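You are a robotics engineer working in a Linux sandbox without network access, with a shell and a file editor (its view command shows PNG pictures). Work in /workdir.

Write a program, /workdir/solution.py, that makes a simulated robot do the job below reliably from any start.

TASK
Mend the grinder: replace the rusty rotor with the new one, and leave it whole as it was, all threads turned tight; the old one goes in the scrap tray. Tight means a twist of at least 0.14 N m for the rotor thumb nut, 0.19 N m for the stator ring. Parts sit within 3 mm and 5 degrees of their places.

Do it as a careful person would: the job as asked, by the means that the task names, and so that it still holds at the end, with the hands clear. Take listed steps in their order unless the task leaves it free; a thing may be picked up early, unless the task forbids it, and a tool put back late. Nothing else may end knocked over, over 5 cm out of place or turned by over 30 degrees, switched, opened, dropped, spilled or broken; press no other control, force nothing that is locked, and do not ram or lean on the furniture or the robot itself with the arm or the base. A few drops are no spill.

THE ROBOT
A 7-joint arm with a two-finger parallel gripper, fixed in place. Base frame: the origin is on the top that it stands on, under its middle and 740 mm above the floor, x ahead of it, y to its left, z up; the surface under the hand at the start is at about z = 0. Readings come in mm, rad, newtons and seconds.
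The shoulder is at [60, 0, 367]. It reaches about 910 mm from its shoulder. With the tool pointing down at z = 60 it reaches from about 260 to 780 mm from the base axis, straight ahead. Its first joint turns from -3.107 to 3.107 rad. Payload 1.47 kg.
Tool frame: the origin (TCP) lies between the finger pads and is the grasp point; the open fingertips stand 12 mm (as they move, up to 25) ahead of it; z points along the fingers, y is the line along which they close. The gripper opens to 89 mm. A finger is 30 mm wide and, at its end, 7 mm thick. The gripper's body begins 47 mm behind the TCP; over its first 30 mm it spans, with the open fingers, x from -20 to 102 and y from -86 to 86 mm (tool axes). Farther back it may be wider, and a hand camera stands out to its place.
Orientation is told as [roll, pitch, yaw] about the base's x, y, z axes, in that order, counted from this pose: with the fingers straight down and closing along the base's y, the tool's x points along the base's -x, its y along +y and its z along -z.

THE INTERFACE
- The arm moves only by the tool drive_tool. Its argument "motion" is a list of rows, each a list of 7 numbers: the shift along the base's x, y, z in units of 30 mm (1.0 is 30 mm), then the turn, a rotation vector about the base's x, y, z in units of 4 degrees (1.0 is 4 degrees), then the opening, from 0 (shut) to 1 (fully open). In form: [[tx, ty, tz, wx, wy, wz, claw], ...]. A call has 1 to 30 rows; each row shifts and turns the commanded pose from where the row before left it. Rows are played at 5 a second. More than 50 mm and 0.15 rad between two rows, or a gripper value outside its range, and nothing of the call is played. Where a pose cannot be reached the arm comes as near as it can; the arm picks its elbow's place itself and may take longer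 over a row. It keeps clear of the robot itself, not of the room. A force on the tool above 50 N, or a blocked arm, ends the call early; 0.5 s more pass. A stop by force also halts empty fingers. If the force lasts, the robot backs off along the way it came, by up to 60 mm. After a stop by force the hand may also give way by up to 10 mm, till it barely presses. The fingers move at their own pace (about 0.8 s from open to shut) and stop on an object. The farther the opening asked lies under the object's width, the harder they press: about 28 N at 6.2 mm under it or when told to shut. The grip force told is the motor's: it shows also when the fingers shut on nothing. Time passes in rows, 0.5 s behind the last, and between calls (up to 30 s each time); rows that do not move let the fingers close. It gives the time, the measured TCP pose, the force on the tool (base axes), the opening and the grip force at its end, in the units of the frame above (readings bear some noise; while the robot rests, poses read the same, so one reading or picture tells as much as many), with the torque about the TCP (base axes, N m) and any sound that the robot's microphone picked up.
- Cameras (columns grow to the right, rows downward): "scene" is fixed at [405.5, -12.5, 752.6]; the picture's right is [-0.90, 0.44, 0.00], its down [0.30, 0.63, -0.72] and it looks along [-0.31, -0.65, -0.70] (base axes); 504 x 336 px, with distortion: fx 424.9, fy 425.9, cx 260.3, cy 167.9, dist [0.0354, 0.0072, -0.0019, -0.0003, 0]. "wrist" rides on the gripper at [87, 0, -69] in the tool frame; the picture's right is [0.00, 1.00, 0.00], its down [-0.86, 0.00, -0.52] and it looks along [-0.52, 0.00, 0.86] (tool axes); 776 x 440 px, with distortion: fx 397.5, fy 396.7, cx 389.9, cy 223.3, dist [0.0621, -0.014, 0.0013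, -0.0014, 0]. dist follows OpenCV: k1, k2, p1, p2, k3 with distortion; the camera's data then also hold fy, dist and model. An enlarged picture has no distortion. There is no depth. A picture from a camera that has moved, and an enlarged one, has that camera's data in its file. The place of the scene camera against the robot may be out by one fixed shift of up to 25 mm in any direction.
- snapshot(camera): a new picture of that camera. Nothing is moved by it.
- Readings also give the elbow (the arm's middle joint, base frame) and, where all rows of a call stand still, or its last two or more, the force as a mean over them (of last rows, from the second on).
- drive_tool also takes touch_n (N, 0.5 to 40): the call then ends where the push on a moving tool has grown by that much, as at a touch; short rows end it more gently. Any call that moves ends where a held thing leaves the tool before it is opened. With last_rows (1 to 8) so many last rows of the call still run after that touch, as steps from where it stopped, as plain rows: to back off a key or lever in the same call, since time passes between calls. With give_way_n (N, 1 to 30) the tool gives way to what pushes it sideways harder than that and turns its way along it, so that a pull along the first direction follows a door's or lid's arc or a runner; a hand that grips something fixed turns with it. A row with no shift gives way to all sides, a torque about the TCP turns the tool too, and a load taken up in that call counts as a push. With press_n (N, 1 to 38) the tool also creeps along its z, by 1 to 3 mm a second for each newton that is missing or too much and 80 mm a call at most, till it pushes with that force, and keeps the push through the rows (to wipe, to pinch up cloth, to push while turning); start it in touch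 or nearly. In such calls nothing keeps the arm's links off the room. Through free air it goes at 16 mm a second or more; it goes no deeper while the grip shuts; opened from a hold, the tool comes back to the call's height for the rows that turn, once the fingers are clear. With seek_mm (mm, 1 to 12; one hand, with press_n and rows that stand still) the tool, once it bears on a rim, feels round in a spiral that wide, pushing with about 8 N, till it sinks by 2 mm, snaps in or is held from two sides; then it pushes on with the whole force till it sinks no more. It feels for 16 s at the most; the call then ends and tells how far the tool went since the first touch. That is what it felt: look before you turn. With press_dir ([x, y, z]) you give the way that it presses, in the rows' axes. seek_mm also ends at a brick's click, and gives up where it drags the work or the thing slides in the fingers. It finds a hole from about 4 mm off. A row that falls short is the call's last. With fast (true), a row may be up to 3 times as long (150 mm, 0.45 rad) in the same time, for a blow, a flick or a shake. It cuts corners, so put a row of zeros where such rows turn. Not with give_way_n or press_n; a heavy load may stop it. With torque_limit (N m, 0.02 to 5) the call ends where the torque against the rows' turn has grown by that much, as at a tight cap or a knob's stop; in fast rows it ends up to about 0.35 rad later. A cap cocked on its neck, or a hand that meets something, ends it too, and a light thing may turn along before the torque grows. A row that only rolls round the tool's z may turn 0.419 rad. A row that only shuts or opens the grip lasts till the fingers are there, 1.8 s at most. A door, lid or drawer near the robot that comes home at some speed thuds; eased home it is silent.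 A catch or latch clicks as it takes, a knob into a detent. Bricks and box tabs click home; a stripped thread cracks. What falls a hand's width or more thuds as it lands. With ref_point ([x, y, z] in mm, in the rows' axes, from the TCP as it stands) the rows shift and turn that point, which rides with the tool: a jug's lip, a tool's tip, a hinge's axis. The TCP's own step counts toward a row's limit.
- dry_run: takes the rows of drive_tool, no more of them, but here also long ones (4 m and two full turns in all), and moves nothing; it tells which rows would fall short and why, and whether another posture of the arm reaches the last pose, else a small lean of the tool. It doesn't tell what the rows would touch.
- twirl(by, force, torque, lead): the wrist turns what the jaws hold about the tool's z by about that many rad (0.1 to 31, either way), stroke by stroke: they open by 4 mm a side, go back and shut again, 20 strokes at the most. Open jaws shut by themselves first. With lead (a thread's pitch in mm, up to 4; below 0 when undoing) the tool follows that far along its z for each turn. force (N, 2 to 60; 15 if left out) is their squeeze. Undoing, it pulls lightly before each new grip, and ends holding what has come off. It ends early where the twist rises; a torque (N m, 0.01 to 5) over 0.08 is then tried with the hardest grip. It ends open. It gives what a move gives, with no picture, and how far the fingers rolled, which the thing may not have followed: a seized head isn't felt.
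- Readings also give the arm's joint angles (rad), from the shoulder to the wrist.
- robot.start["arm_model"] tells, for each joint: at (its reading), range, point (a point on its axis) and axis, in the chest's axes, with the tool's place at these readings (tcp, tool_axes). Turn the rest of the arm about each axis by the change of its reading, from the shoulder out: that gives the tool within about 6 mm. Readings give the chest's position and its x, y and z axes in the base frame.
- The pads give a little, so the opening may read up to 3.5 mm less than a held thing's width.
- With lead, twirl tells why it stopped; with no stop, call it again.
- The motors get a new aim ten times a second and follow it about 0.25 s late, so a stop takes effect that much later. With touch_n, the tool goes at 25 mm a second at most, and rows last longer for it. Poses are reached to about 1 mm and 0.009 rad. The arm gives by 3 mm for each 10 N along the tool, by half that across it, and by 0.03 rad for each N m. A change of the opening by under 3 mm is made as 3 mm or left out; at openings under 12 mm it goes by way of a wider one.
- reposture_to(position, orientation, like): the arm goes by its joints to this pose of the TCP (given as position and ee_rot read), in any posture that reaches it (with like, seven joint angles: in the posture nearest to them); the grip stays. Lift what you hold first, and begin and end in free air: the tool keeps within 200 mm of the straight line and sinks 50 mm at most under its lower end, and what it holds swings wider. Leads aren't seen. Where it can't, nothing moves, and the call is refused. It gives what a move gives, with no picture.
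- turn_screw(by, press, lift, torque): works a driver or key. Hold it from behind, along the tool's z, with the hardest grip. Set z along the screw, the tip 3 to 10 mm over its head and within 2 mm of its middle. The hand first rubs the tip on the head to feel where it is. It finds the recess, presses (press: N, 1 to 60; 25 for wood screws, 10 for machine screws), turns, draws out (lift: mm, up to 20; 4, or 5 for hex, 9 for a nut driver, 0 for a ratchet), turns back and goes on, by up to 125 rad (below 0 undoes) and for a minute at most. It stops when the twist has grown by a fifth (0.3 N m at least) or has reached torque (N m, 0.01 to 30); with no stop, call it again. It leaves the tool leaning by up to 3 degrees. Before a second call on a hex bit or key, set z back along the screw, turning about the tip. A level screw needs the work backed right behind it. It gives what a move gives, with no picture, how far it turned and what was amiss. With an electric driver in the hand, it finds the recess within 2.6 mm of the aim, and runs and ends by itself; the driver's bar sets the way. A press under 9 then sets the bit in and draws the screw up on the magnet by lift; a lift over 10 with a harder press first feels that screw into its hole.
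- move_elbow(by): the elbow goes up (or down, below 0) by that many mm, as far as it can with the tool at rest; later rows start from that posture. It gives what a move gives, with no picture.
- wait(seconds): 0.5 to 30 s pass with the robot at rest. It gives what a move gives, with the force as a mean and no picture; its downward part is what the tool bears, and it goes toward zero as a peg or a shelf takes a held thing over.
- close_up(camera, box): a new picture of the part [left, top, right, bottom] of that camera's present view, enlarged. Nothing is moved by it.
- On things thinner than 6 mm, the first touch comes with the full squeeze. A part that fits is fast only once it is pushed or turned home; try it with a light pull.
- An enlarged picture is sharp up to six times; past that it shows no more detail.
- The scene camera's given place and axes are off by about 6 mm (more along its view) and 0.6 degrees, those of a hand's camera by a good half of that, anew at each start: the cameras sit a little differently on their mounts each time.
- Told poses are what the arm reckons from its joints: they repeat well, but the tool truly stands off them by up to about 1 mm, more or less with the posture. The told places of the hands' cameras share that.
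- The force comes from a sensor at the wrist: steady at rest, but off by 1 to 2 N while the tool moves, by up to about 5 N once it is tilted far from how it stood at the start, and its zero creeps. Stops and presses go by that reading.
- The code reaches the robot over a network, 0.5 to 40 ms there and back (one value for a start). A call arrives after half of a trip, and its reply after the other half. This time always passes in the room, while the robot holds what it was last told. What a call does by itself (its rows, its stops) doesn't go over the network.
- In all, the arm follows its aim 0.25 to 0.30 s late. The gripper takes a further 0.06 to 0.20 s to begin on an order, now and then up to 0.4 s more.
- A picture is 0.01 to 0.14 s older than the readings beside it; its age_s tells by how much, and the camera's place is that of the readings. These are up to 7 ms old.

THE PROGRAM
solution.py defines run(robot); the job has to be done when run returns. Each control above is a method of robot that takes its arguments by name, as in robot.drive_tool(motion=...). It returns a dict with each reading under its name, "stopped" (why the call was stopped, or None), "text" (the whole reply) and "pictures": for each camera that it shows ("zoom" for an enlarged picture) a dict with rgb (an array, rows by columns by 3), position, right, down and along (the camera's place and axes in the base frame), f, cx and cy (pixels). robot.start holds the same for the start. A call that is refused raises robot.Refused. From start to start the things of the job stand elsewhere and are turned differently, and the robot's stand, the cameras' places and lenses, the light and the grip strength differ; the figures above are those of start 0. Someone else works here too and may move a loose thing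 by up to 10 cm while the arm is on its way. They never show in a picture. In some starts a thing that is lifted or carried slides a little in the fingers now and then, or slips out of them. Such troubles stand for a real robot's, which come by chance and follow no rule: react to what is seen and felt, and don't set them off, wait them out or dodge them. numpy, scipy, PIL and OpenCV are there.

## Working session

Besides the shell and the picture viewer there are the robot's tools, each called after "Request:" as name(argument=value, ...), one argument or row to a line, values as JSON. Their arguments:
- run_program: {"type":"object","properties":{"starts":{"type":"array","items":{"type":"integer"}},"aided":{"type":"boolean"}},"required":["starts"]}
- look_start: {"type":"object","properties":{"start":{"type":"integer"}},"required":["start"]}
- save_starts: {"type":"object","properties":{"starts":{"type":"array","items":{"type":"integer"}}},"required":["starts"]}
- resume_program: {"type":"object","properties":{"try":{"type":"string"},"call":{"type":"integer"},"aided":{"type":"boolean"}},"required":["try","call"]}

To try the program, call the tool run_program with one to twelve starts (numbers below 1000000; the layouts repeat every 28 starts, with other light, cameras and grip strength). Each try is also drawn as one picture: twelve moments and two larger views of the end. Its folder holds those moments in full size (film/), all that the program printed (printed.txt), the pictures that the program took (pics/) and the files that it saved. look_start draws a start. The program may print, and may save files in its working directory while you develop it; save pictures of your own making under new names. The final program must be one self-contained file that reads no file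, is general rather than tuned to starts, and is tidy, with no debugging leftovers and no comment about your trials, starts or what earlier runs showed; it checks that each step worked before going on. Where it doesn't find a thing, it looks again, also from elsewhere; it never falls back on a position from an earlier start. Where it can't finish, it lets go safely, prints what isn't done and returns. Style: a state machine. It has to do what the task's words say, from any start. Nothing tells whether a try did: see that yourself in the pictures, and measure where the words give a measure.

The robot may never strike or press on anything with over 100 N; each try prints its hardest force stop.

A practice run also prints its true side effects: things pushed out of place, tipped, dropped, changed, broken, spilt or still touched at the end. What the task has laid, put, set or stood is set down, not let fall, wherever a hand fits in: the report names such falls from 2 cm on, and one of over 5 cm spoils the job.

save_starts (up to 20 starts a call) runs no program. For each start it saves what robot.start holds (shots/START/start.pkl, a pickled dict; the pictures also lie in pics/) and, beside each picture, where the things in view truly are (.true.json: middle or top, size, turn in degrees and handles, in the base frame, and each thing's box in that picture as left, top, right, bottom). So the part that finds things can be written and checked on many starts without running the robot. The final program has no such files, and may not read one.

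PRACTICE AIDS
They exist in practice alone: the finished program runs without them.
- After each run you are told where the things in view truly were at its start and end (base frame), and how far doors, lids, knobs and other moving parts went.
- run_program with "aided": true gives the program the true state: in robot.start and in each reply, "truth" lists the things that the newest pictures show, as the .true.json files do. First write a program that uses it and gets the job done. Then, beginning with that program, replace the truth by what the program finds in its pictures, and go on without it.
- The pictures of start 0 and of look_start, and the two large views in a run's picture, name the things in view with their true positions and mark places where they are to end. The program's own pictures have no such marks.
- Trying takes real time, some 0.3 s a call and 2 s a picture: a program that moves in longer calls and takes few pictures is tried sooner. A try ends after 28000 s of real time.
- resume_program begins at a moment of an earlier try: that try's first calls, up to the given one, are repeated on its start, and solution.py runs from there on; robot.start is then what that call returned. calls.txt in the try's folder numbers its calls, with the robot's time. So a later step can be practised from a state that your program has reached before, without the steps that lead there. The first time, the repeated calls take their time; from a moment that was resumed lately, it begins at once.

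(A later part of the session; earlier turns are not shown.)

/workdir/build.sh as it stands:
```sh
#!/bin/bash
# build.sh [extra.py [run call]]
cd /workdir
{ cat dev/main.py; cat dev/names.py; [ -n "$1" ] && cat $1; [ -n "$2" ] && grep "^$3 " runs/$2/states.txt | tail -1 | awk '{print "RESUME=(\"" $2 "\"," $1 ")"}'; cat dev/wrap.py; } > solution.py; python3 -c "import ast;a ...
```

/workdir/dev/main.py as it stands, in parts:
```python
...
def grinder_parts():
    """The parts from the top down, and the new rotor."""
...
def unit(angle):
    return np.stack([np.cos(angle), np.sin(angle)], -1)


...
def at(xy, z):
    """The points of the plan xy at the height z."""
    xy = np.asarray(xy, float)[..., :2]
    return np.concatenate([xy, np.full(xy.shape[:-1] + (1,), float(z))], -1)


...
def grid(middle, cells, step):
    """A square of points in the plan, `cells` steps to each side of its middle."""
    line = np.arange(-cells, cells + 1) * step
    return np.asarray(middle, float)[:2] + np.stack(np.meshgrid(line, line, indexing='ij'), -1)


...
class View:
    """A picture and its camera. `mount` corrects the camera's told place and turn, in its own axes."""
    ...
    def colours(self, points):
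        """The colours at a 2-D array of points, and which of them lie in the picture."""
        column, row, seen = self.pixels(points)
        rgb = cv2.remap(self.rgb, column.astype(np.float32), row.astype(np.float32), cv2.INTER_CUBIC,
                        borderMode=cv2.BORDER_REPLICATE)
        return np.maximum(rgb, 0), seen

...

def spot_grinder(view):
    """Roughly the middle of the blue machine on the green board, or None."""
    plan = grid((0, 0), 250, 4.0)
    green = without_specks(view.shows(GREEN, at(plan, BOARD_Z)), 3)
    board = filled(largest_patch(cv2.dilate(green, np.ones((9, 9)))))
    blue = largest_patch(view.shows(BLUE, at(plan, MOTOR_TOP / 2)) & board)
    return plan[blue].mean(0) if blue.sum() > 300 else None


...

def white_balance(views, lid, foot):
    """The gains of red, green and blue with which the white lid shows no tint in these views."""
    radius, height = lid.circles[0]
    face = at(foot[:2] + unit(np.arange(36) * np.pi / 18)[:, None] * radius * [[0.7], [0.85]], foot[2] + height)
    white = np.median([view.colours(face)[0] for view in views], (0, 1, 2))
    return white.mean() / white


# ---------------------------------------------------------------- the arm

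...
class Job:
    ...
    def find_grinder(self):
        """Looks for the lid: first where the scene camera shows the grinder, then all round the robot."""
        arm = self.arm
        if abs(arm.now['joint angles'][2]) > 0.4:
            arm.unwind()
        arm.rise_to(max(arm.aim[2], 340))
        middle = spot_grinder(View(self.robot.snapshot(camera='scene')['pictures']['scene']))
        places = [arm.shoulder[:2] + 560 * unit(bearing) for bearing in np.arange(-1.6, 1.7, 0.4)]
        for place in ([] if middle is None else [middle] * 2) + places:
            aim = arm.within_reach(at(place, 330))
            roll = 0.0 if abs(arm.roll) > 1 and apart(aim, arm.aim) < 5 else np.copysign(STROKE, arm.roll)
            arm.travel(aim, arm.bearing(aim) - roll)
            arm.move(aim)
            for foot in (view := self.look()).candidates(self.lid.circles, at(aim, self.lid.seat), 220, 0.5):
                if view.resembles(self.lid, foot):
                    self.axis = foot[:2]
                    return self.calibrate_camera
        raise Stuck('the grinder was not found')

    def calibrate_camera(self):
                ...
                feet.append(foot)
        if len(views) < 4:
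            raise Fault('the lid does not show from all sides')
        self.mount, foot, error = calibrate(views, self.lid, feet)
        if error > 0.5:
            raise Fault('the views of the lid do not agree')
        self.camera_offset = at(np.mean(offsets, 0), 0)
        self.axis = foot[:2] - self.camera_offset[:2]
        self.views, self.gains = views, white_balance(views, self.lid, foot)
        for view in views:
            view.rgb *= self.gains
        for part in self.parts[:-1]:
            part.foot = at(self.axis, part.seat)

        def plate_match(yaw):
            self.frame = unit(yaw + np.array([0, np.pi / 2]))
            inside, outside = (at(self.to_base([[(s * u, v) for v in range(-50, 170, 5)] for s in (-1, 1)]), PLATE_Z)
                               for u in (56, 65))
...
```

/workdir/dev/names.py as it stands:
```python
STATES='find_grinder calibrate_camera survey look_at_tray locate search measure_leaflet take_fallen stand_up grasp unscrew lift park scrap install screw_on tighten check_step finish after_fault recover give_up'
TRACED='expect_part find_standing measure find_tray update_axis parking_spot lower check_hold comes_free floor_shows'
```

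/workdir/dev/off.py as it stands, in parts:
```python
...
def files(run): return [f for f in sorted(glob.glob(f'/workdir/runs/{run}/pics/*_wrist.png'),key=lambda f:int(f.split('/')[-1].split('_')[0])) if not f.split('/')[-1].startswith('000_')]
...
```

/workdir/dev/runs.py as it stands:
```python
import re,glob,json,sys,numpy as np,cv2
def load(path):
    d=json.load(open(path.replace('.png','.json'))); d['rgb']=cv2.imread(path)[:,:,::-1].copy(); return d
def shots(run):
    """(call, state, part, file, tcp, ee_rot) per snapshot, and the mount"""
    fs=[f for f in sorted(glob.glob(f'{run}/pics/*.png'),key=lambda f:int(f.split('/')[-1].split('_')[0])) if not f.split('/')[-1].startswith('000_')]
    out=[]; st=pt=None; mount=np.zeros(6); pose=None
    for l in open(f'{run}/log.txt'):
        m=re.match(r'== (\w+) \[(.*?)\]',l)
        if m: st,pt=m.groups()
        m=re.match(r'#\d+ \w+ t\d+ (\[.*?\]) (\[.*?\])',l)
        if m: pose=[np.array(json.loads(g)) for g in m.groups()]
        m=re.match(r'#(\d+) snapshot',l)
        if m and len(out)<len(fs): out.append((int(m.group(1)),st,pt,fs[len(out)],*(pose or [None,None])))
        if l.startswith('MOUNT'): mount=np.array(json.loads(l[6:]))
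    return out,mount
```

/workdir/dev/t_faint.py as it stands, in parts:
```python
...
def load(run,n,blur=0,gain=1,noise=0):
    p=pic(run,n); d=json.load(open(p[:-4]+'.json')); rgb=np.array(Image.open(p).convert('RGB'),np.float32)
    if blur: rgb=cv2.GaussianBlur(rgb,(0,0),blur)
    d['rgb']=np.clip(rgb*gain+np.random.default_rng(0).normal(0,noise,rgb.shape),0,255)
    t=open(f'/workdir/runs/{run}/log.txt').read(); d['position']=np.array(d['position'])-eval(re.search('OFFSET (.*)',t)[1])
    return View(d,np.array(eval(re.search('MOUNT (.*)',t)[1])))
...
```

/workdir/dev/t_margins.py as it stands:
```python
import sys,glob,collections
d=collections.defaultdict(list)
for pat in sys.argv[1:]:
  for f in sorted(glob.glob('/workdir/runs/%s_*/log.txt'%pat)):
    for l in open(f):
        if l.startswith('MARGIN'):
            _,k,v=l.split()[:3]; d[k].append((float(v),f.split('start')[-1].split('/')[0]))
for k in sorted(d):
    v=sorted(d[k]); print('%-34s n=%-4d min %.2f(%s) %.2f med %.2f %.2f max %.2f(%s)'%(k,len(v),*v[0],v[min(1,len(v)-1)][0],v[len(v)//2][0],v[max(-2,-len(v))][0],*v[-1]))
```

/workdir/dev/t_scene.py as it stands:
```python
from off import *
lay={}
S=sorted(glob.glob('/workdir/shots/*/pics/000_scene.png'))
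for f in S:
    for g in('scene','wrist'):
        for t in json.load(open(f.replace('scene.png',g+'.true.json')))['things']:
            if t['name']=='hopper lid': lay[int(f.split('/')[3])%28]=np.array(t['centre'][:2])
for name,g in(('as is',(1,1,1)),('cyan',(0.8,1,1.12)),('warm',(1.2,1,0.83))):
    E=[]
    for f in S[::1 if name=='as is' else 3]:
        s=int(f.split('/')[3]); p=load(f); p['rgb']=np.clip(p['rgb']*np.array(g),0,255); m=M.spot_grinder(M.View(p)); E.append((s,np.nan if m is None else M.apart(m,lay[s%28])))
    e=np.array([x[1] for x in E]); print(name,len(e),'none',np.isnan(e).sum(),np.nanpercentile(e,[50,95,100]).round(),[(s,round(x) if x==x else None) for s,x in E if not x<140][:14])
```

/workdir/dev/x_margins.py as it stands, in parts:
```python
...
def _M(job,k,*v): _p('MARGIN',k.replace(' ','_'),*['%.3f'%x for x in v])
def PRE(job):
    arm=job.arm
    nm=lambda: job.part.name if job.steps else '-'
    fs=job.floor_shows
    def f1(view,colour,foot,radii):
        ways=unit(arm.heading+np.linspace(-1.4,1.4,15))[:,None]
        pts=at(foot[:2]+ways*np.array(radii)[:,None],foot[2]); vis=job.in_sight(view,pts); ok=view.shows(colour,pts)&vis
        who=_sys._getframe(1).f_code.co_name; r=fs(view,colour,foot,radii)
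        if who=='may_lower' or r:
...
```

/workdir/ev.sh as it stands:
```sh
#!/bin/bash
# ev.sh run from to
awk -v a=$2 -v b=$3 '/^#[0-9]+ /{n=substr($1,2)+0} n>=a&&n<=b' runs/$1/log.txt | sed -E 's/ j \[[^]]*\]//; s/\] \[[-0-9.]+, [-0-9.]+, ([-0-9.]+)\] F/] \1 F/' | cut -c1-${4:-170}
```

```bash
cd /workdir && python3 - <<'EOF'
s=open('dev/main.py').read()
s=s.replace('''def spot_grinder(view):
    """Roughly the middle of the blue machine on the green board, or None."""
    plan = grid((0, 0), 250, 4.0)
''','''def white_balance(colours):
    """The gains of red, green and blue that take the tint out of these colours, which are mostly white or grey."""
    white = np.median(np.reshape(colours, (-1, 3)), 0) + 1
    return white.mean() / white


def spot_grinder(picture):
    """Roughly the middle of the blue machine on the green board, or None."""
    view = View(dict(picture, rgb=picture['rgb'] * white_balance(picture['rgb'])))
    plan = grid((0, 0), 250, 4.0)
''',1)
a=s.index('def white_balance(views, lid, foot):'); b=s.index('# ---------------------------------------------------------------- the arm')
s=s[:a]+s[b:]
s=s.replace("spot_grinder(View(self.robot.snapshot(camera='scene')['pictures']['scene']))","spot_grinder(self.robot.snapshot(camera='scene')['pictures']['scene'])",1)
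s=s.replace('''        self.views, self.gains = views, white_balance(views, self.lid, foot)
''','''        face = foot + at(unit(np.arange(36) * np.pi / 18)[:, None] * [[20], [25]], self.lid.circles[0][1])
        self.views, self.gains = views, white_balance([view.colours(face)[0] for view in views])
''',1)
open('dev/main.py','w').write(s)
EOF
sed -i 's/M.spot_grinder(M.View(p))/M.spot_grinder(p)/' dev/t_scene.py; diff dev/main_v9.py dev/main.py | grep '^[<>]' | cut -c1-130; cd dev && python3 t_scene.py
```

```text
< GREEN, BLUE, RED = (120, 186, 0.2), (188, 230, 0.35), (-20, 9, 0.55)
< PALE_RED, BRASS, RUST = (-20, 12, 0.3), (28, 65, 0.3), (5, 32, 0.35)
> GREEN, BLUE, RED = (120, 186, 0.2), (188, 230, 0.32), (-15, 10, 0.32)
> BRASS, RUST = (29, 60, 0.3), (7, 29, 0.28)
< def spot_grinder(view):
> def white_balance(colours):
>     """The gains of red, green and blue that take the tint out of these colours, which are mostly white or grey."""
>     white = np.median(np.reshape(colours, (-1, 3)), 0) + 1
>     return white.mean() / white
> 
> 
> def spot_grinder(picture):
>     view = View(dict(picture, rgb=picture['rgb'] * white_balance(picture['rgb'])))
<         self.mount = np.zeros(6)
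>         self.mount, self.gains = np.zeros(6), np.ones(3)
<         return 'tray' if self.floor_shows(view, PALE_RED, part.foot, part.radius + np.array([4, 8])) else 'board'
>         return 'tray' if self.floor_shows(view, RED, part.foot, part.radius + np.array([4, 8])) else 'board'
<         return View(dict(picture, position=picture['position'] - self.camera_offset), self.mount)
>         rgb, position = picture['rgb'] * self.gains, picture['position'] - self.camera_offset
>         return View(dict(picture, rgb=rgb, position=position), self.mount)
<         middle = spot_grinder(View(self.robot.snapshot(camera='scene')['pictures']['scene']))
>         middle = spot_grinder(self.robot.snapshot(camera='scene')['pictures']['scene'])
<         """Sees the lid from all sides, which tells how the wrist camera sits and where the spindle is."""
>         """Sees the lid from all sides, which tells where the spindle is and how the wrist camera sits and tints."""
<         self.camera_offset = np.zeros(3)
>         self.camera_offset, self.gains = np.zeros(3), np.ones(3)
<         self.views = views
>         face = foot + at(unit(np.arange(36) * np.pi / 18)[:, None] * [[20], [25]], self.lid.circles[0][1])
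>         self.views, self.gains = views, white_balance([view.colours(face)[0] for view in views])
>         for view in views:
>             view.rgb *= self.gains
<         tray = self.find_tray(self.look_from(at(self.tray, 250)))
>         tray = self.find_tray(self.look_from(at(self.tray + 18 * unit(self.arm.bearing(self.tray)), 250)))
<         if not self.may_lower(self.look(), PALE_RED, foot, (35, 45)) or abs(self.lower(aim[2])) > 8:
>         if not self.may_lower(self.look(), RED, foot, (35, 45)) or abs(self.lower(aim[2])) > 8:
as is 289 none 16 [ 73. 104. 128.] [(2, None), (2043, None), (2051, None), (2059, None), (2082, None), (2085, None), (2112, None), (2120, None), (2123, None), (505, None), (520, None), (532, None), (534, None), (547, None)]
cyan 97 none 8 [ 73. 101. 111.] [(2043, None), (2082, None), (2085, None), (2120, None), (505, None), (520, None), (532, None), (547, None)]
warm 97 none 9 [ 73. 100. 110.] [(2, None), (2043, None), (2082, None), (2085, None), (2120, None), (2147, None), (520, None), (532, None), (547, None)]
```

```bash
cd /workdir && python3 - <<'EOF'
s=open('dev/main.py').read()
s=s.replace('''    """The gains of red, green and blue that take the tint out of these colours, which are mostly white or grey."""
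    white = np.median(np.reshape(colours, (-1, 3)), 0) + 1
''','''    """The gains of red, green and blue that take the tint out of the lighter of these colours."""
    white = np.percentile(np.reshape(colours, (-1, 3)), 80, axis=0) + 1
''',1)
open('dev/main.py','w').write(s)
EOF
cd dev && python3 t_scene.py && python3 - <<'EOF'
from off import *
import pickle
lid=M.grinder_parts()[0]; R=[]
for r in pickle.load(open('/tmp/col.pkl','rb')):
    if not r['old'] or not r['nut']: continue
    views=[M.View(load(f),r['mount']) for f in files(r['run'])[1:6]]
    face=M.at(r['axis'],152)+M.at(M.unit(np.arange(36)*np.pi/18)[:,None]*[[20],[25]],9)
    g=M.white_balance([v.colours(face)[0] for v in views])
    R.append([np.median(cv2.cvtColor((r[k][0][1]*g)[None].astype(np.float32),cv2.COLOR_RGB2HSV)[0],0)[:2] for k in('old','nut')])
print(len(R),np.percentile(R,[0,50,100],axis=0).round(2).tolist())
EOF
```

```text
as is 289 none 2 [ 73. 107. 131.] [(2112, None), (569, None)]
cyan 97 none 0 [ 74. 105. 115.] []
warm 97 none 0 [ 74. 105. 115.] []
135 [[[17.26, 0.45], [38.13, 0.55]], [[18.65, 0.48], [39.07, 0.59]], [[19.64, 0.53], [40.23, 0.63]]]
```

```bash
cd /workdir && python3 - <<'EOF'
import pickle
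modes={2021:'A',2022:'B',2023:'C',2024:'D',2007:'E',2009:'F'}
keys={}
for s,m in modes.items():
    d=pickle.load(open(f'shots/{s}/start.pkl','rb')); keys[tuple(round(x) for x in d['position'])]=m
src=open('dev/x_margins.py').read().replace('def PRE(job):','def PRE0(job):')
src+='''
_KEYS=%r
_MODES={'A':((0.78,1.15,1.38),0,0,True),'B':((0.8,0.6,0.45),0,2.5,False),'C':((1,1,1),1.2,3,False),'D':((1.6,1.4,1.25),0,0,False),'E':((0.55,0.7,0.85),0.9,2.5,True),'F':((1.25,1,0.75),0.9,0,False)}
def PRE(job):
    PRE0(job); p=np.array(job.robot.start['position']); mode=_KEYS[min(_KEYS,key=lambda k:np.linalg.norm(p-k))]; g,blur,noise,blind=_MODES[mode]; print('mode',mode)
    rng=np.random.default_rng(0); snap=job.robot.snapshot
    def f(camera):
        r=snap(camera=camera); pic=r['pictures'][camera]; im=np.asarray(pic['rgb'],np.float32)*np.float32(g)
        if blur: im=cv2.GaussianBlur(im,(0,0),blur)
        pic['rgb']=np.clip(im+noise*rng.standard_normal(im.shape),0,255).astype(np.uint8); return r
    job.robot.snapshot=f
    if blind:
        global spot_grinder; spot_grinder=lambda p: None
'''%keys
open('dev/x_degrade.py','w').write(src)
EOF
./build.sh dev/x_degrade.py
```

```text
(no output)
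```

Request:
run_program(
  starts=[2021,2022,2023,2024,2007,2009],
  aided=true,
)

```text
start 2021: the program ran to its end; ended at 522 s after 342 calls; force stops 0; side effects: none; picture: runs/077_start2021/film.png
truly, at the start (base frame, mm): new rotor middle [428.0, -298.0, 21.0], turned -22.0 degrees; grinder hopper middle [380.0, -425.0, 134.0], turned 90.0 degrees; hopper lid middle [380.0, -425.0, 165.0], turned 90.0 degrees; stator ring middle [380.0, -425.0, 89.0], turned 90.0 degrees; scrap top [355.0, -695.0, 13.0], turned 90.0 degrees; grinder leaflet middle [25.0, -451.0, 133.0], turned 75.0 degrees; colloid grinder middle [323.0, -432.0, 56.0], turned 90.0 degrees
truly, at the end (base frame, mm): grinder hopper middle [380.0, -426.0, 134.0], turned 90.0 degrees; hopper lid middle [380.0, -426.0, 165.0], turned 90.0 degrees; stator ring middle [380.0, -425.0, 89.0], turned 153.0 degrees; rusty rotor middle [348.0, -679.0, 25.0], turned 75.0 degrees; scrap top [355.0, -695.0, 13.0], turned 90.0 degrees; colloid grinder middle [323.0, -432.0, 56.0], turned 90.0 degrees; grinder kit board middle [335.0, -425.0, 5.0], turned 90.0 degrees; scrap tray middle [355.0, -695.0, 22.0], turned 90.0 degrees; grinder leaflet middle [25.0, -451.0, 133.0], turned 75.0 degrees
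mode A
The grinder is whole and tight with its new rotor; the rusty one lies in the scrap tray.
t 522

start 2022: the program ran to its end; ended at 522 s after 334 calls; force stops 0; side effects: none; picture: runs/077_start2022/film.png
truly, at the start (base frame, mm): new rotor middle [368.0, -281.0, 21.0], turned 92.0 degrees; grinder hopper middle [330.0, -525.0, 134.0], turned 90.0 degrees; hopper lid middle [330.0, -525.0, 165.0], turned 90.0 degrees; stator ring middle [330.0, -525.0, 89.0], turned 90.0 degrees; scrap top [305.0, -795.0, 13.0], turned 90.0 degrees; colloid grinder middle [273.0, -532.0, 56.0], turned 90.0 degrees; grinder kit board middle [285.0, -525.0, 5.0], turned 90.0 degrees; grinder leaflet middle [-41.0, -478.0, 133.0], turned 107.0 degrees
truly, at the end (base frame, mm): grinder hopper middle [330.0, -525.0, 134.0], turned 90.0 degrees; hopper lid middle [331.0, -526.0, 165.0], turned 89.0 degrees; stator ring middle [330.0, -525.0, 89.0], turned 161.0 degrees; rusty rotor middle [302.0, -786.0, 25.0], turned 80.0 degrees; scrap top [305.0, -795.0, 13.0], turned 90.0 degrees; colloid grinder middle [273.0, -532.0, 56.0], turned 90.0 degrees; grinder kit board middle [285.0, -525.0, 5.0], turned 90.0 degrees; scrap tray middle [305.0, -795.0, 22.0], turned 90.0 degrees; grinder leaflet middle [-41.0, -478.0, 133.0], turned 107.0 degrees
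mode B
The grinder is whole and tight with its new rotor; the rusty one lies in the scrap tray.
t 522

start 2023: the program ran to its end; ended at 800 s after 502 calls; force stops 0; side effects: none; picture: runs/077_start2023/film.png
truly, at the start (base frame, mm): new rotor middle [193.0, -355.0, 21.0], turned 124.0 degrees; grinder hopper middle [230.0, -525.0, 134.0], turned 90.0 degrees; hopper lid middle [230.0, -525.0, 165.0], turned 90.0 degrees; stator ring middle [230.0, -525.0, 89.0], turned 90.0 degrees; scrap top [205.0, -795.0, 13.0], turned 90.0 degrees; grinder leaflet middle [-104.0, -598.0, 133.0], turned 91.0 degrees; colloid grinder middle [173.0, -532.0, 56.0], turned 90.0 degrees; grinder kit board middle [185.0, -525.0, 5.0], turned 90.0 degrees
truly, at the end (base frame, mm): grinder hopper middle [231.0, -525.0, 134.0], turned 90.0 degrees; hopper lid middle [231.0, -526.0, 165.0], turned 91.0 degrees; stator ring middle [230.0, -525.0, 89.0], turned 158.0 degrees; rusty rotor middle [205.0, -783.0, 25.0], turned 86.0 degrees; scrap top [205.0, -795.0, 13.0], turned 90.0 degrees; colloid grinder middle [173.0, -532.0, 56.0], turned 90.0 degrees; grinder kit board middle [185.0, -525.0, 5.0], turned 90.0 degrees; scrap tray middle [205.0, -795.0, 22.0], turned 90.0 degrees; grinder leaflet middle [-104.0, -598.0, 133.0], turned 91.0 degrees
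mode C
The grinder is whole and tight with its new rotor; the rusty one lies in the scrap tray.
t 800 thumb nut#148:stopped in row 8: the held thing left the too; thumb nut#231:the thumb nut is upside down and slides over ; thumb nut#262:the thumb nut is not where it was left; thumb nut#310:the thumb

start 2024: the program ran to its end; ended at 653 s after 410 calls; force stops 0; side effects: none; picture: runs/077_start2024/film.png
truly, at the start (base frame, mm): new rotor middle [707.0, -82.0, 21.0], turned 113.0 degrees; grinder hopper middle [569.0, -110.0, 134.0], turned 45.0 degrees; hopper lid middle [569.0, -110.0, 165.0], turned 45.0 degrees; stator ring middle [569.0, -110.0, 89.0], turned 45.0 degrees; scrap top [361.0, -283.0, 13.0], turned 45.0 degrees; grinder leaflet middle [352.0, 197.0, 133.0], turned 28.0 degrees; colloid grinder middle [524.0, -74.0, 56.0], turned 45.0 degrees
truly, at the end (base frame, mm): grinder hopper middle [569.0, -110.0, 134.0], turned 41.0 degrees; hopper lid middle [569.0, -110.0, 165.0], turned 45.0 degrees; stator ring middle [569.0, -110.0, 89.0], turned 143.0 degrees; rusty rotor middle [360.0, -284.0, 25.0], turned 14.0 degrees; scrap top [361.0, -283.0, 13.0], turned 45.0 degrees; colloid grinder middle [524.0, -74.0, 56.0], turned 45.0 degrees; grinder kit board middle [537.0, -78.0, 5.0], turned 45.0 degrees; scrap tray middle [361.0, -283.0, 22.0], turned 45.0 degrees; grinder leaflet middle [352.0, 197.0, 133.0], turned 28.0 degrees
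mode D
The grinder is whole and tight with its new rotor; the rusty one lies in the scrap tray.
t 653 stator ring#275:stopped in row 26: the held thing left the to

start 2007: the program ran to its end; ended at 572 s after 371 calls; force stops 0; side effects: none; picture: runs/077_start2007/film.png
truly, at the start (base frame, mm): new rotor middle [366.0, 57.0, 21.0], turned 152.0 degrees; grinder hopper middle [534.0, -67.0, 134.0], turned 135.0 degrees; hopper lid middle [534.0, -67.0, 165.0], turned 135.0 degrees; stator ring middle [534.0, -67.0, 89.0], turned 135.0 degrees; scrap top [707.0, -276.0, 13.0], turned 135.0 degrees; colloid grinder middle [499.0, -112.0, 56.0], turned 135.0 degrees
truly, at the end (base frame, mm): grinder hopper middle [534.0, -67.0, 134.0], turned 134.0 degrees; hopper lid middle [535.0, -68.0, 165.0], turned 135.0 degrees; stator ring middle [534.0, -67.0, 89.0], turned -150.0 degrees; rusty rotor middle [707.0, -275.0, 25.0], turned 120.0 degrees; scrap top [707.0, -276.0, 13.0], turned 135.0 degrees; colloid grinder middle [499.0, -112.0, 56.0], turned 135.0 degrees; grinder kit board middle [502.0, -99.0, 5.0], turned 135.0 degrees; scrap tray middle [707.0, -276.0, 22.0], turned 135.0 degrees; grinder leaflet middle [369.0, -388.0, 133.0], turned 148.0 degrees
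truly, parts that move: coating pan drum turns from 0 (shut) to 360 (open) degrees: 0 at the start, 0 to 0 on the way, 0 at the end
mode E
The grinder is whole and tight with its new rotor; the rusty one lies in the scrap tray.
t 572 thumb nut#215:the fingers missed the thumb nut

start 2009: the program ran to its end; ended at 517 s after 336 calls; force stops 0; side effects: none; picture: runs/077_start2009/film.png
truly, at the start (base frame, mm): new rotor middle [11.0, 596.0, 21.0], turned 152.0 degrees; grinder hopper middle [180.0, 569.0, 134.0], turned 135.0 degrees; hopper lid middle [180.0, 569.0, 165.0], turned 135.0 degrees; stator ring middle [180.0, 569.0, 89.0], turned 135.0 degrees; scrap top [354.0, 361.0, 13.0], turned 135.0 degrees; colloid grinder middle [145.0, 524.0, 56.0], turned 135.0 degrees; grinder kit board middle [148.0, 537.0, 5.0], turned 135.0 degrees
truly, at the end (base frame, mm): grinder hopper middle [180.0, 570.0, 134.0], turned 135.0 degrees; hopper lid middle [180.0, 570.0, 165.0], turned 135.0 degrees; stator ring middle [180.0, 569.0, 89.0], turned -152.0 degrees; rusty rotor middle [353.0, 360.0, 25.0], turned 108.0 degrees; scrap top [354.0, 361.0, 13.0], turned 135.0 degrees; colloid grinder middle [145.0, 524.0, 56.0], turned 135.0 degrees; grinder kit board middle [148.0, 538.0, 5.0], turned 135.0 degrees; scrap tray middle [354.0, 361.0, 22.0], turned 135.0 degrees; grinder leaflet middle [-135.0, 395.0, 133.0], turned 136.0 degrees
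mode F
The grinder is whole and tight with its new rotor; the rusty one lies in the scrap tray.
t 517
```

```bash
cd /workdir && grep EVENTS runs/077_start2023/log.txt | cut -c1-600; ./ev.sh 077_start2024 272 277 170 | grep -v MARGIN; grep "^==" runs/077_start2024/log.txt | awk '/after_fault/{f=1} f' | head -20 | cut -c1-90 | tr '\n' ';'; echo; grep "^==" runs/077_start2023/log.txt | awk '/after_fault/{f=1} f' | cut -c4-80 | grep nut | sed 's/ \[thumb nut\]//' | tr '\n' ';'; echo; python3 dev/t_margins.py 077 | grep "^colour\|^share_m\|^score\|^floor\|^cal_\|^tray\|^knob" | cut -c1-90
```

```text
EVENTS ['thumb nut#148:stopped in row 8: the held thing left the too', 'thumb nut#231:the thumb nut is upside down and slides over ', 'thumb nut#262:the thumb nut is not where it was left', 'thumb nut#310:the thumb nut is not where it was left']
#272 dr1 t420 [752.7, 26.9, 49.2] -1.398 F [0.25, -0.31, -0.02] Tz -0.03 w 57.2 28 E 409 
      ~ stator ring [752.0, 27.0, 39.0] tilt 0 yaw 110.0 rel [-0.7, 0.1, -10.2]
      ~ grinder kit board [537.0, -78.0, 5.0] tilt 0 yaw 45.0 rel [-215.7, -104.9, -44.2]
#273 snapshot wrist 
   . measure ((24.75, 60), (24.90, 48.30), (29, 41.50), (29, 21.40), (28, 15)) [752.59, 26.84, 9.2] -> [752.65, 26.05, 7.85] 
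   . check_hold -> . [-0.78, -0.0, 41.35]
== lift [stator ring]
#274 dr2 t422 [752.2, 26.8, 57.0] -1.398 F [0.0, -0.7, -3.7] Tz 0.01 w 57.2 28 E 414 
      ~ stator ring [752.0, 27.0, 47.0] tilt 0 yaw 110.0 rel [-0.2, 0.2, -10.0]
== install [stator ring]
#275 dr26 t428 [583.0, -102.6, 180.6] -1.339 F [0.3, -1.0, -0.9] Tz 0.02 w 0.0 23 E 603 stopped in row 26: the held thing left the tool;M
      ~ new rotor [569.0, -110.0, 81.0] tilt 0 yaw 112.0 rel [-14.0, -7.4, -99.6]
      ~ stator ring [602.0, -82.0, 104.0] tilt 30 yaw 108.0 rel [19.0, 20.6, -76.6]
== after_fault [stator ring] stopped in row 26: the held thing left the tool; the commanded pose is now the measured one
== recover [stator ring]
#276 dr1 t429 [583.0, -102.5, 178.0] -1.34 F [0.0, -0.3, 0.0] Tz 0.0 w 77.1 0 E 598 
      ~ stator ring [713.0, -72.0, 38.0] tilt 90 yaw -22.0 rel [130.0, 30.5, -140.0]
#277 dr3 t430 [582.2, -103.2, 223.3] -1.34 F [0.0, -0.6, -0.2] Tz 0.01 w 77.1 0 E 613 
      ~ stator ring [686.0, -61.0, 38.0] tilt 90 yaw 158.0 rel [103.8, 42.2, -185.3]
== search [stator ring]
== after_fault [stator ring] stopped in row 26: the held thing left the tool; the commande;== recover [stator ring];== search [stator ring];== take_fallen [stator ring] [685.68, -61.86, 37.84, 0.38, 0.93, 0.02];== stand_up [stator ring];== search [stator ring];== locate [stator ring];== grasp [stator ring];== lift [stator ring];== install [stator ring];== screw_on [stator ring];== tighten [stator ring];== check_step [stator ring];== locate [hopper];== grasp [hopper];== lift [hopper];== install [hopper];== check_step [hopper];== locate [hopper lid];== grasp [hopper lid];
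after_fault stopped in row 8: the held thing left the tool; the c;recover;search;locate;grasp;lift;park;check_step;locate;grasp;lift;install;after_fault the thumb nut is upside down and slides over its thre;recover;stand_up;search;locate;after_fault the thumb nut is not where it was left;recover;search;take_fallen [160.86, -427.52, 20.5, -0.7, -0.71, 0.02];stand_up;search;locate;after_fault the thumb nut is not where it was left;recover;search;take_fallen [179.13, -319.47, 20.7, -0.61, -0.8, 0.02];stand_up;search;locate;grasp;lift;install;screw_on;tighten;check_step;
cal_error                          n=6    min 0.10(2021) 0.10 med 0.11 0.11 max 0.13(2023)
cal_views                          n=6    min 5.00(2007) 5.00 med 5.00 5.00 max 5.00(2024)
colour:rusty_rotor                 n=12   min 0.76(2022) 0.82 med 0.94 1.00 max 1.00(2024)
colour:thumb_nut                   n=27   min 0.97(2022) 0.99 med 1.00 1.00 max 1.00(2024)
floor:may_lower:green              n=24   min 0.93(2022) 0.97 med 1.00 1.00 max 1.00(2024)
floor:may_lower:red                n=6    min 1.00(2007) 1.00 med 1.00 1.00 max 1.00(2024)
floor:place_of:red                 n=6    min 0.97(2022) 1.00 med 1.00 1.00 max 1.00(2024)
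floor_visible                      n=36   min 16.00(2022) 24.00 med 30.00 30.00 max 30.00(
knob                               n=24   min 0.21(2023) 0.22 med 0.24 0.26 max 0.26(2007)
score:hopper                       n=24   min 0.80(2023) 0.80 med 0.88 0.94 max 0.94(2024)
score:hopper_lid                   n=24   min 0.95(2022) 0.95 med 0.97 0.98 max 0.98(2024)
score:new_rotor                    n=12   min 0.50(2007) 0.50 med 0.91 0.97 max 0.97(2009)
score:rusty_rotor                  n=12   min 0.42(2022) 0.50 med 0.74 0.79 max 0.81(2021)
score:stator_ring                  n=25   min 0.84(2007) 0.85 med 0.95 0.97 max 0.97(2021)
score:thumb_nut                    n=27   min 0.67(2007) 0.67 med 0.89 0.97 max 0.97(2023)
share_mean:hopper                  n=24   min 0.77(2023) 0.83 med 0.99 1.00 max 1.00(2024)
share_mean:hopper_lid              n=24   min 0.99(2022) 0.99 med 1.00 1.00 max 1.00(2024)
share_mean:new_rotor               n=12   min 0.76(2021) 0.76 med 0.92 1.00 max 1.00(2024)
share_mean:rusty_rotor             n=12   min 0.38(2023) 0.44 med 0.81 0.92 max 0.93(2022)
share_mean:stator_ring             n=25   min 0.74(2022) 0.76 med 0.89 0.97 max 0.98(2024)
share_mean:thumb_nut               n=27   min 0.59(2023) 0.64 med 0.83 0.99 max 0.99(2021)
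share_min:hopper                   n=24   min 0.62(2023) 0.69 med 0.97 1.00 max 1.00(2024)
share_min:hopper_lid               n=24   min 0.99(2022) 0.99 med 1.00 1.00 max 1.00(2024)
share_min:new_rotor                n=12   min 0.54(2021) 0.58 med 0.85 1.00 max 1.00(2024)
share_min:rusty_rotor              n=12   min 0.26(2023) 0.38 med 0.68 0.85 max 0.86(2022)
share_min:stator_ring              n=25   min 0.67(2024) 0.68 med 0.82 0.96 max 0.97(2023)
share_min:thumb_nut                n=27   min 0.36(2007) 0.38 med 0.72 0.99 max 0.99(2021)
tray_first_look                    n=6    min 1.00(2007) 1.00 med 1.00 1.00 max 1.00(2024)
tray_side                          n=12   min 112.57(2022) 113.01 med 115.10 116.65 max 11
```

```bash
cd /workdir && cp dev/main.py dev/main_v10.py && cp dev/main.py solution.py && python3 -m py_compile solution.py && awk 'length>120' solution.py | wc -l && grep -n "print(\|open(\|truth\|start [0-9]" solution.py | cut -c1-150; awk '/def calibrate_camera/,/return self.survey/' solution.py | sed -n '1,4p;17,32p'; grep -n -B3 -A3 "^# -* the arm" solution.py
```

```text
0
1398:        print('The grinder is whole and tight with its new rotor; the rusty one lies in the scrap tray.')
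1436:            print(f'The hand could not draw back: {fault}.')
1438:        print(f'Not finished: {reason}. Still to do: {left}.')
    def calibrate_camera(self):
        """Sees the lid from all sides, which tells where the spindle is and how the wrist camera sits and tints."""
        arm, side = self.arm, np.copysign(1, self.arm.roll)
        views, feet, offsets = [], [], []
        if len(views) < 4:
            raise Fault('the lid does not show from all sides')
        self.mount, foot, error = calibrate(views, self.lid, feet)
        if error > 0.5:
            raise Fault('the views of the lid do not agree')
        self.camera_offset = at(np.mean(offsets, 0), 0)
        self.axis = foot[:2] - self.camera_offset[:2]
        face = foot + at(unit(np.arange(36) * np.pi / 18)[:, None] * [[20], [25]], self.lid.circles[0][1])
        self.views, self.gains = views, white_balance([view.colours(face)[0] for view in views])
        for view in views:
            view.rgb *= self.gains
        for part in self.parts[:-1]:
            part.foot = at(self.axis, part.seat)

        def plate_match(yaw):
            self.frame = unit(yaw + np.array([0, np.pi / 2]))
440-    return guess[:6], feet[0], error
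441-
442-
443:# ---------------------------------------------------------------- the arm
444-
445-class Arm:
446-    """Drives the tool and keeps track of its commanded pose: aim, heading and lean."""
```

Request:
run_program(
  starts=[348,349,350,351,352,353,354,355,356,357,358,359],
)

```text
start 348: the program ran to its end; ended at 568 s after 362 calls; force stops 0; side effects: none; picture: runs/078_start348/film.png
truly, at the start (base frame, mm): new rotor middle [484.0, 527.0, 21.0], turned 109.0 degrees; grinder hopper middle [580.0, 425.0, 134.0], turned 90.0 degrees; hopper lid middle [580.0, 425.0, 165.0], turned 90.0 degrees; stator ring middle [580.0, 425.0, 89.0], turned 90.0 degrees; scrap top [555.0, 155.0, 13.0], turned 90.0 degrees; scrap tray middle [555.0, 155.0, 22.0], turned 90.0 degrees; grinder leaflet middle [205.0, 367.0, 133.0], turned 92.0 degrees; colloid grinder middle [523.0, 418.0, 56.0], turned 90.0 degrees; grinder kit board middle [535.0, 425.0, 5.0], turned 90.0 degrees
truly, at the end (base frame, mm): grinder hopper middle [580.0, 426.0, 134.0], turned 86.0 degrees; hopper lid middle [581.0, 426.0, 165.0], turned 90.0 degrees; stator ring middle [580.0, 426.0, 89.0], turned 170.0 degrees; rusty rotor middle [553.0, 155.0, 25.0], turned 68.0 degrees; scrap top [555.0, 155.0, 13.0], turned 90.0 degrees; colloid grinder middle [523.0, 418.0, 56.0], turned 90.0 degrees; grinder kit board middle [535.0, 425.0, 5.0], turned 90.0 degrees; scrap tray middle [555.0, 155.0, 22.0], turned 90.0 degrees; grinder leaflet middle [205.0, 367.0, 133.0], turned 92.0 degrees
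The grinder is whole and tight with its new rotor; the rusty one lies in the scrap tray.

start 349: the program ran to its end; ended at 533 s after 340 calls; force stops 0; side effects: none; picture: runs/078_start349/film.png
truly, at the start (base frame, mm): new rotor middle [209.0, -267.0, 21.0], turned -10.0 degrees; grinder hopper middle [230.0, -525.0, 134.0], turned 90.0 degrees; hopper lid middle [230.0, -525.0, 165.0], turned 90.0 degrees; stator ring middle [230.0, -525.0, 89.0], turned 90.0 degrees; scrap top [205.0, -795.0, 13.0], turned 90.0 degrees
truly, at the end (base frame, mm): grinder hopper middle [230.0, -525.0, 134.0], turned 90.0 degrees; hopper lid middle [229.0, -525.0, 165.0], turned 90.0 degrees; stator ring middle [230.0, -525.0, 89.0], turned 164.0 degrees; rusty rotor middle [201.0, -778.0, 25.0], turned 86.0 degrees; scrap top [205.0, -795.0, 13.0], turned 90.0 degrees; colloid grinder middle [173.0, -532.0, 56.0], turned 90.0 degrees; grinder kit board middle [185.0, -525.0, 5.0], turned 90.0 degrees; scrap tray middle [205.0, -795.0, 22.0], turned 90.0 degrees
The grinder is whole and tight with its new rotor; the rusty one lies in the scrap tray.

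start 350: the program ran to its end; ended at 799 s after 504 calls; force stops 0; side effects: none; picture: runs/078_start350/film.png
truly, at the start (base frame, mm): new rotor middle [284.0, -269.0, 21.0], turned 65.0 degrees; grinder hopper middle [380.0, -425.0, 134.0], turned 90.0 degrees; hopper lid middle [380.0, -425.0, 165.0], turned 90.0 degrees; stator ring middle [380.0, -425.0, 89.0], turned 90.0 degrees; scrap top [355.0, -695.0, 13.0], turned 90.0 degrees; colloid grinder middle [323.0, -432.0, 56.0], turned 90.0 degrees; grinder kit board middle [335.0, -425.0, 5.0], turned 90.0 degrees; grinder leaflet middle [43.0, -506.0, 133.0], turned 87.0 degrees
truly, at the end (base frame, mm): grinder hopper middle [381.0, -426.0, 134.0], turned 88.0 degrees; hopper lid middle [381.0, -426.0, 165.0], turned 75.0 degrees; stator ring middle [380.0, -425.0, 89.0], turned 146.0 degrees; rusty rotor middle [349.0, -678.0, 25.0], turned 47.0 degrees; scrap top [356.0, -702.0, 13.0], turned 94.0 degrees; colloid grinder middle [323.0, -432.0, 56.0], turned 90.0 degrees; grinder kit board middle [335.0, -425.0, 5.0], turned 90.0 degrees; scrap tray middle [356.0, -702.0, 22.0], turned 94.0 degrees; grinder leaflet middle [43.0, -506.0, 133.0], turned 87.0 degrees
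The grinder is whole and tight with its new rotor; the rusty one lies in the scrap tray.

start 351: the program ran to its end; ended at 665 s after 413 calls; force stops 0; side effects: none; picture: runs/078_start351/film.png
truly, at the start (base frame, mm): new rotor middle [245.0, -277.0, 21.0], turned -130.0 degrees; grinder hopper middle [280.0, -475.0, 134.0], turned 90.0 degrees; hopper lid middle [280.0, -475.0, 165.0], turned 90.0 degrees; stator ring middle [280.0, -475.0, 89.0], turned 90.0 degrees; scrap top [255.0, -745.0, 13.0], turned 90.0 degrees; grinder leaflet middle [-120.0, -531.0, 133.0], turned 87.0 degrees; colloid grinder middle [223.0, -482.0, 56.0], turned 90.0 degrees
truly, at the end (base frame, mm): grinder hopper middle [280.0, -475.0, 134.0], turned 90.0 degrees; hopper lid middle [280.0, -475.0, 165.0], turned 86.0 degrees; stator ring middle [280.0, -475.0, 89.0], turned 156.0 degrees; rusty rotor middle [251.0, -729.0, 25.0], turned 82.0 degrees; scrap top [255.0, -745.0, 13.0], turned 90.0 degrees; colloid grinder middle [223.0, -482.0, 56.0], turned 90.0 degrees; grinder kit board middle [235.0, -475.0, 5.0], turned 90.0 degrees; scrap tray middle [255.0, -745.0, 22.0], turned 90.0 degrees
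The grinder is whole and tight with its new rotor; the rusty one lies in the scrap tray.

start 352: the program ran to its end; ended at 512 s after 337 calls; force stops 0; side effects: none; picture: runs/078_start352/film.png
truly, at the start (base frame, mm): new rotor middle [323.0, 362.0, 21.0], turned 5.0 degrees; grinder hopper middle [425.0, 330.0, 134.0], turned 180.0 degrees; hopper lid middle [425.0, 330.0, 165.0], turned 180.0 degrees; stator ring middle [425.0, 330.0, 89.0], turned 180.0 degrees; scrap top [695.0, 305.0, 13.0], turned 180.0 degrees; grinder leaflet middle [460.0, -32.0, 133.0], turned -173.0 degrees; colloid grinder middle [432.0, 273.0, 56.0], turned 180.0 degrees; grinder kit board middle [425.0, 285.0, 5.0], turned 180.0 degrees
truly, at the end (base frame, mm): grinder hopper middle [426.0, 330.0, 134.0], turned 179.0 degrees; hopper lid middle [426.0, 330.0, 165.0], turned 180.0 degrees; stator ring middle [425.0, 330.0, 89.0], turned -107.0 degrees; rusty rotor middle [694.0, 304.0, 25.0], turned 161.0 degrees; scrap top [695.0, 305.0, 13.0], turned 180.0 degrees; colloid grinder middle [432.0, 273.0, 56.0], turned 180.0 degrees; grinder kit board middle [425.0, 285.0, 5.0], turned 180.0 degrees; scrap tray middle [695.0, 305.0, 22.0], turned 180.0 degrees; grinder leaflet middle [460.0, -32.0, 133.0], turned -173.0 degrees
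The grinder is whole and tight with its new rotor; the rusty one lies in the scrap tray.

start 353: the program ran to its end; ended at 560 s after 358 calls; force stops 0; side effects: none; picture: runs/078_start353/film.png
truly, at the start (base frame, mm): new rotor middle [474.0, -448.0, 21.0], turned 124.0 degrees; grinder hopper middle [286.0, -534.0, 134.0], turned 45.0 degrees; hopper lid middle [286.0, -534.0, 165.0], turned 45.0 degrees; stator ring middle [286.0, -534.0, 89.0], turned 45.0 degrees; scrap top [78.0, -707.0, 13.0], turned 45.0 degrees; grinder leaflet middle [125.0, -233.0, 133.0], turned 47.0 degrees; colloid grinder middle [241.0, -499.0, 56.0], turned 45.0 degrees
truly, at the end (base frame, mm): grinder hopper middle [286.0, -534.0, 134.0], turned 44.0 degrees; hopper lid middle [286.0, -535.0, 165.0], turned 39.0 degrees; stator ring middle [286.0, -534.0, 89.0], turned 121.0 degrees; rusty rotor middle [76.0, -706.0, 25.0], turned 23.0 degrees; scrap top [78.0, -707.0, 13.0], turned 45.0 degrees; colloid grinder middle [241.0, -499.0, 56.0], turned 45.0 degrees; grinder kit board middle [255.0, -502.0, 5.0], turned 45.0 degrees; scrap tray middle [78.0, -707.0, 22.0], turned 45.0 degrees; grinder leaflet middle [125.0, -233.0, 133.0], turned 47.0 degrees
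The grinder is whole and tight with its new rotor; the rusty one lies in the scrap tray.

start 354: the program ran to its end; ended at 554 s after 357 calls; force stops 0; side effects: none; picture: runs/078_start354/film.png
truly, at the start (base frame, mm): new rotor middle [238.0, -295.0, 21.0], turned 71.0 degrees; grinder hopper middle [280.0, -475.0, 134.0], turned 90.0 degrees; hopper lid middle [280.0, -475.0, 165.0], turned 90.0 degrees; stator ring middle [280.0, -475.0, 89.0], turned 90.0 degrees; scrap top [255.0, -745.0, 13.0], turned 90.0 degrees
truly, at the end (base frame, mm): grinder hopper middle [280.0, -475.0, 134.0], turned 90.0 degrees; hopper lid middle [280.0, -476.0, 165.0], turned 90.0 degrees; stator ring middle [280.0, -475.0, 89.0], turned 154.0 degrees; rusty rotor middle [250.0, -725.0, 25.0], turned 81.0 degrees; scrap top [255.0, -745.0, 13.0], turned 90.0 degrees; colloid grinder middle [223.0, -482.0, 56.0], turned 90.0 degrees; grinder kit board middle [235.0, -475.0, 5.0], turned 90.0 degrees; scrap tray middle [255.0, -745.0, 22.0], turned 90.0 degrees; grinder leaflet middle [-84.0, -514.0, 133.0], turned 81.0 degrees
The grinder is whole and tight with its new rotor; the rusty one lies in the scrap tray.

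start 355: the program ran to its end; ended at 557 s after 367 calls; force stops 0; side effects: none; picture: runs/078_start355/film.png
truly, at the start (base frame, mm): new rotor middle [366.0, 57.0, 21.0], turned 152.0 degrees; grinder hopper middle [534.0, -67.0, 134.0], turned 135.0 degrees; hopper lid middle [534.0, -67.0, 165.0], turned 135.0 degrees; stator ring middle [534.0, -67.0, 89.0], turned 135.0 degrees; scrap top [707.0, -276.0, 13.0], turned 135.0 degrees
truly, at the end (base frame, mm): grinder hopper middle [534.0, -67.0, 134.0], turned 135.0 degrees; hopper lid middle [535.0, -67.0, 165.0], turned 138.0 degrees; stator ring middle [534.0, -67.0, 89.0], turned -154.0 degrees; rusty rotor middle [709.0, -276.0, 25.0], turned 117.0 degrees; scrap top [707.0, -276.0, 13.0], turned 135.0 degrees; colloid grinder middle [498.0, -112.0, 56.0], turned 135.0 degrees; grinder kit board middle [502.0, -99.0, 5.0], turned 135.0 degrees; scrap tray middle [707.0, -276.0, 22.0], turned 135.0 degrees; grinder leaflet middle [369.0, -388.0, 133.0], turned 148.0 degrees
The grinder is whole and tight with its new rotor; the rusty one lies in the scrap tray.

start 356: the program ran to its end; ended at 534 s after 340 calls; force stops 0; side effects: none; picture: runs/078_start356/film.png
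truly, at the start (base frame, mm): new rotor middle [419.0, 25.0, 21.0], turned 100.0 degrees; grinder hopper middle [640.0, -103.0, 134.0], turned 135.0 degrees; hopper lid middle [640.0, -103.0, 165.0], turned 135.0 degrees; stator ring middle [640.0, -103.0, 89.0], turned 135.0 degrees; scrap top [813.0, -311.0, 13.0], turned 135.0 degrees; grinder leaflet middle [400.0, -442.0, 133.0], turned 140.0 degrees
truly, at the end (base frame, mm): grinder hopper middle [641.0, -102.0, 134.0], turned 135.0 degrees; hopper lid middle [641.0, -101.0, 165.0], turned 136.0 degrees; stator ring middle [640.0, -102.0, 89.0], turned -164.0 degrees; rusty rotor middle [805.0, -306.0, 25.0], turned 123.0 degrees; scrap top [813.0, -311.0, 13.0], turned 135.0 degrees; colloid grinder middle [605.0, -148.0, 56.0], turned 135.0 degrees; grinder kit board middle [608.0, -134.0, 5.0], turned 135.0 degrees; scrap tray middle [813.0, -311.0, 22.0], turned 135.0 degrees
The grinder is whole and tight with its new rotor; the rusty one lies in the scrap tray.

start 357: the program ran to its end; ended at 536 s after 339 calls; force stops 0; side effects: none; picture: runs/078_start357/film.png
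truly, at the start (base frame, mm): new rotor middle [11.0, 596.0, 21.0], turned 152.0 degrees; grinder hopper middle [180.0, 569.0, 134.0], turned 135.0 degrees; hopper lid middle [180.0, 569.0, 165.0], turned 135.0 degrees; stator ring middle [180.0, 569.0, 89.0], turned 135.0 degrees; scrap top [354.0, 361.0, 13.0], turned 135.0 degrees; grinder leaflet middle [-135.0, 395.0, 133.0], turned 136.0 degrees
truly, at the end (base frame, mm): grinder hopper middle [180.0, 570.0, 134.0], turned 135.0 degrees; hopper lid middle [180.0, 570.0, 165.0], turned 135.0 degrees; stator ring middle [180.0, 570.0, 89.0], turned -159.0 degrees; rusty rotor middle [353.0, 361.0, 25.0], turned 108.0 degrees; scrap top [353.0, 361.0, 13.0], turned 135.0 degrees; colloid grinder middle [145.0, 524.0, 56.0], turned 135.0 degrees; grinder kit board middle [148.0, 538.0, 5.0], turned 135.0 degrees; scrap tray middle [353.0, 361.0, 22.0], turned 135.0 degrees; grinder leaflet middle [-135.0, 395.0, 133.0], turned 136.0 degrees
The grinder is whole and tight with its new rotor; the rusty one lies in the scrap tray.

start 358: the program ran to its end; ended at 590 s after 378 calls; force stops 0; side effects: none; picture: runs/078_start358/film.png
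truly, at the start (base frame, mm): new rotor middle [745.0, 186.0, 21.0], turned 106.0 degrees; grinder hopper middle [569.0, 32.0, 134.0], turned 45.0 degrees; hopper lid middle [569.0, 32.0, 165.0], turned 45.0 degrees; stator ring middle [569.0, 32.0, 89.0], turned 45.0 degrees; scrap top [361.0, -141.0, 13.0], turned 45.0 degrees; grinder leaflet middle [333.0, 295.0, 133.0], turned 52.0 degrees
truly, at the end (base frame, mm): grinder hopper middle [568.0, 32.0, 134.0], turned 45.0 degrees; hopper lid middle [568.0, 31.0, 165.0], turned 45.0 degrees; stator ring middle [569.0, 32.0, 89.0], turned 108.0 degrees; rusty rotor middle [358.0, -139.0, 25.0], turned 18.0 degrees; scrap top [361.0, -141.0, 13.0], turned 45.0 degrees; colloid grinder middle [524.0, 67.0, 56.0], turned 45.0 degrees; grinder kit board middle [537.0, 64.0, 5.0], turned 45.0 degrees; scrap tray middle [361.0, -141.0, 22.0], turned 45.0 degrees; grinder leaflet middle [333.0, 295.0, 133.0], turned 52.0 degrees
The grinder is whole and tight with its new rotor; the rusty one lies in the scrap tray.

start 359: the program ran to its end; ended at 519 s after 336 calls; force stops 0; side effects: none; picture: runs/078_start359/film.png
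truly, at the start (base frame, mm): new rotor middle [563.0, 103.0, 21.0], turned 72.0 degrees; grinder hopper middle [640.0, -103.0, 134.0], turned 135.0 degrees; hopper lid middle [640.0, -103.0, 165.0], turned 135.0 degrees; stator ring middle [640.0, -103.0, 89.0], turned 135.0 degrees; scrap top [813.0, -311.0, 13.0], turned 135.0 degrees; colloid grinder middle [605.0, -148.0, 56.0], turned 135.0 degrees
truly, at the end (base frame, mm): grinder hopper middle [640.0, -103.0, 134.0], turned 135.0 degrees; hopper lid middle [639.0, -103.0, 165.0], turned 135.0 degrees; stator ring middle [640.0, -102.0, 89.0], turned -163.0 degrees; rusty rotor middle [803.0, -305.0, 25.0], turned 125.0 degrees; scrap top [813.0, -311.0, 13.0], turned 135.0 degrees; colloid grinder middle [604.0, -148.0, 56.0], turned 135.0 degrees; grinder kit board middle [608.0, -134.0, 5.0], turned 135.0 degrees; scrap tray middle [813.0, -311.0, 22.0], turned 135.0 degrees
The grinder is whole and tight with its new rotor; the rusty one lies in the scrap tray.
```

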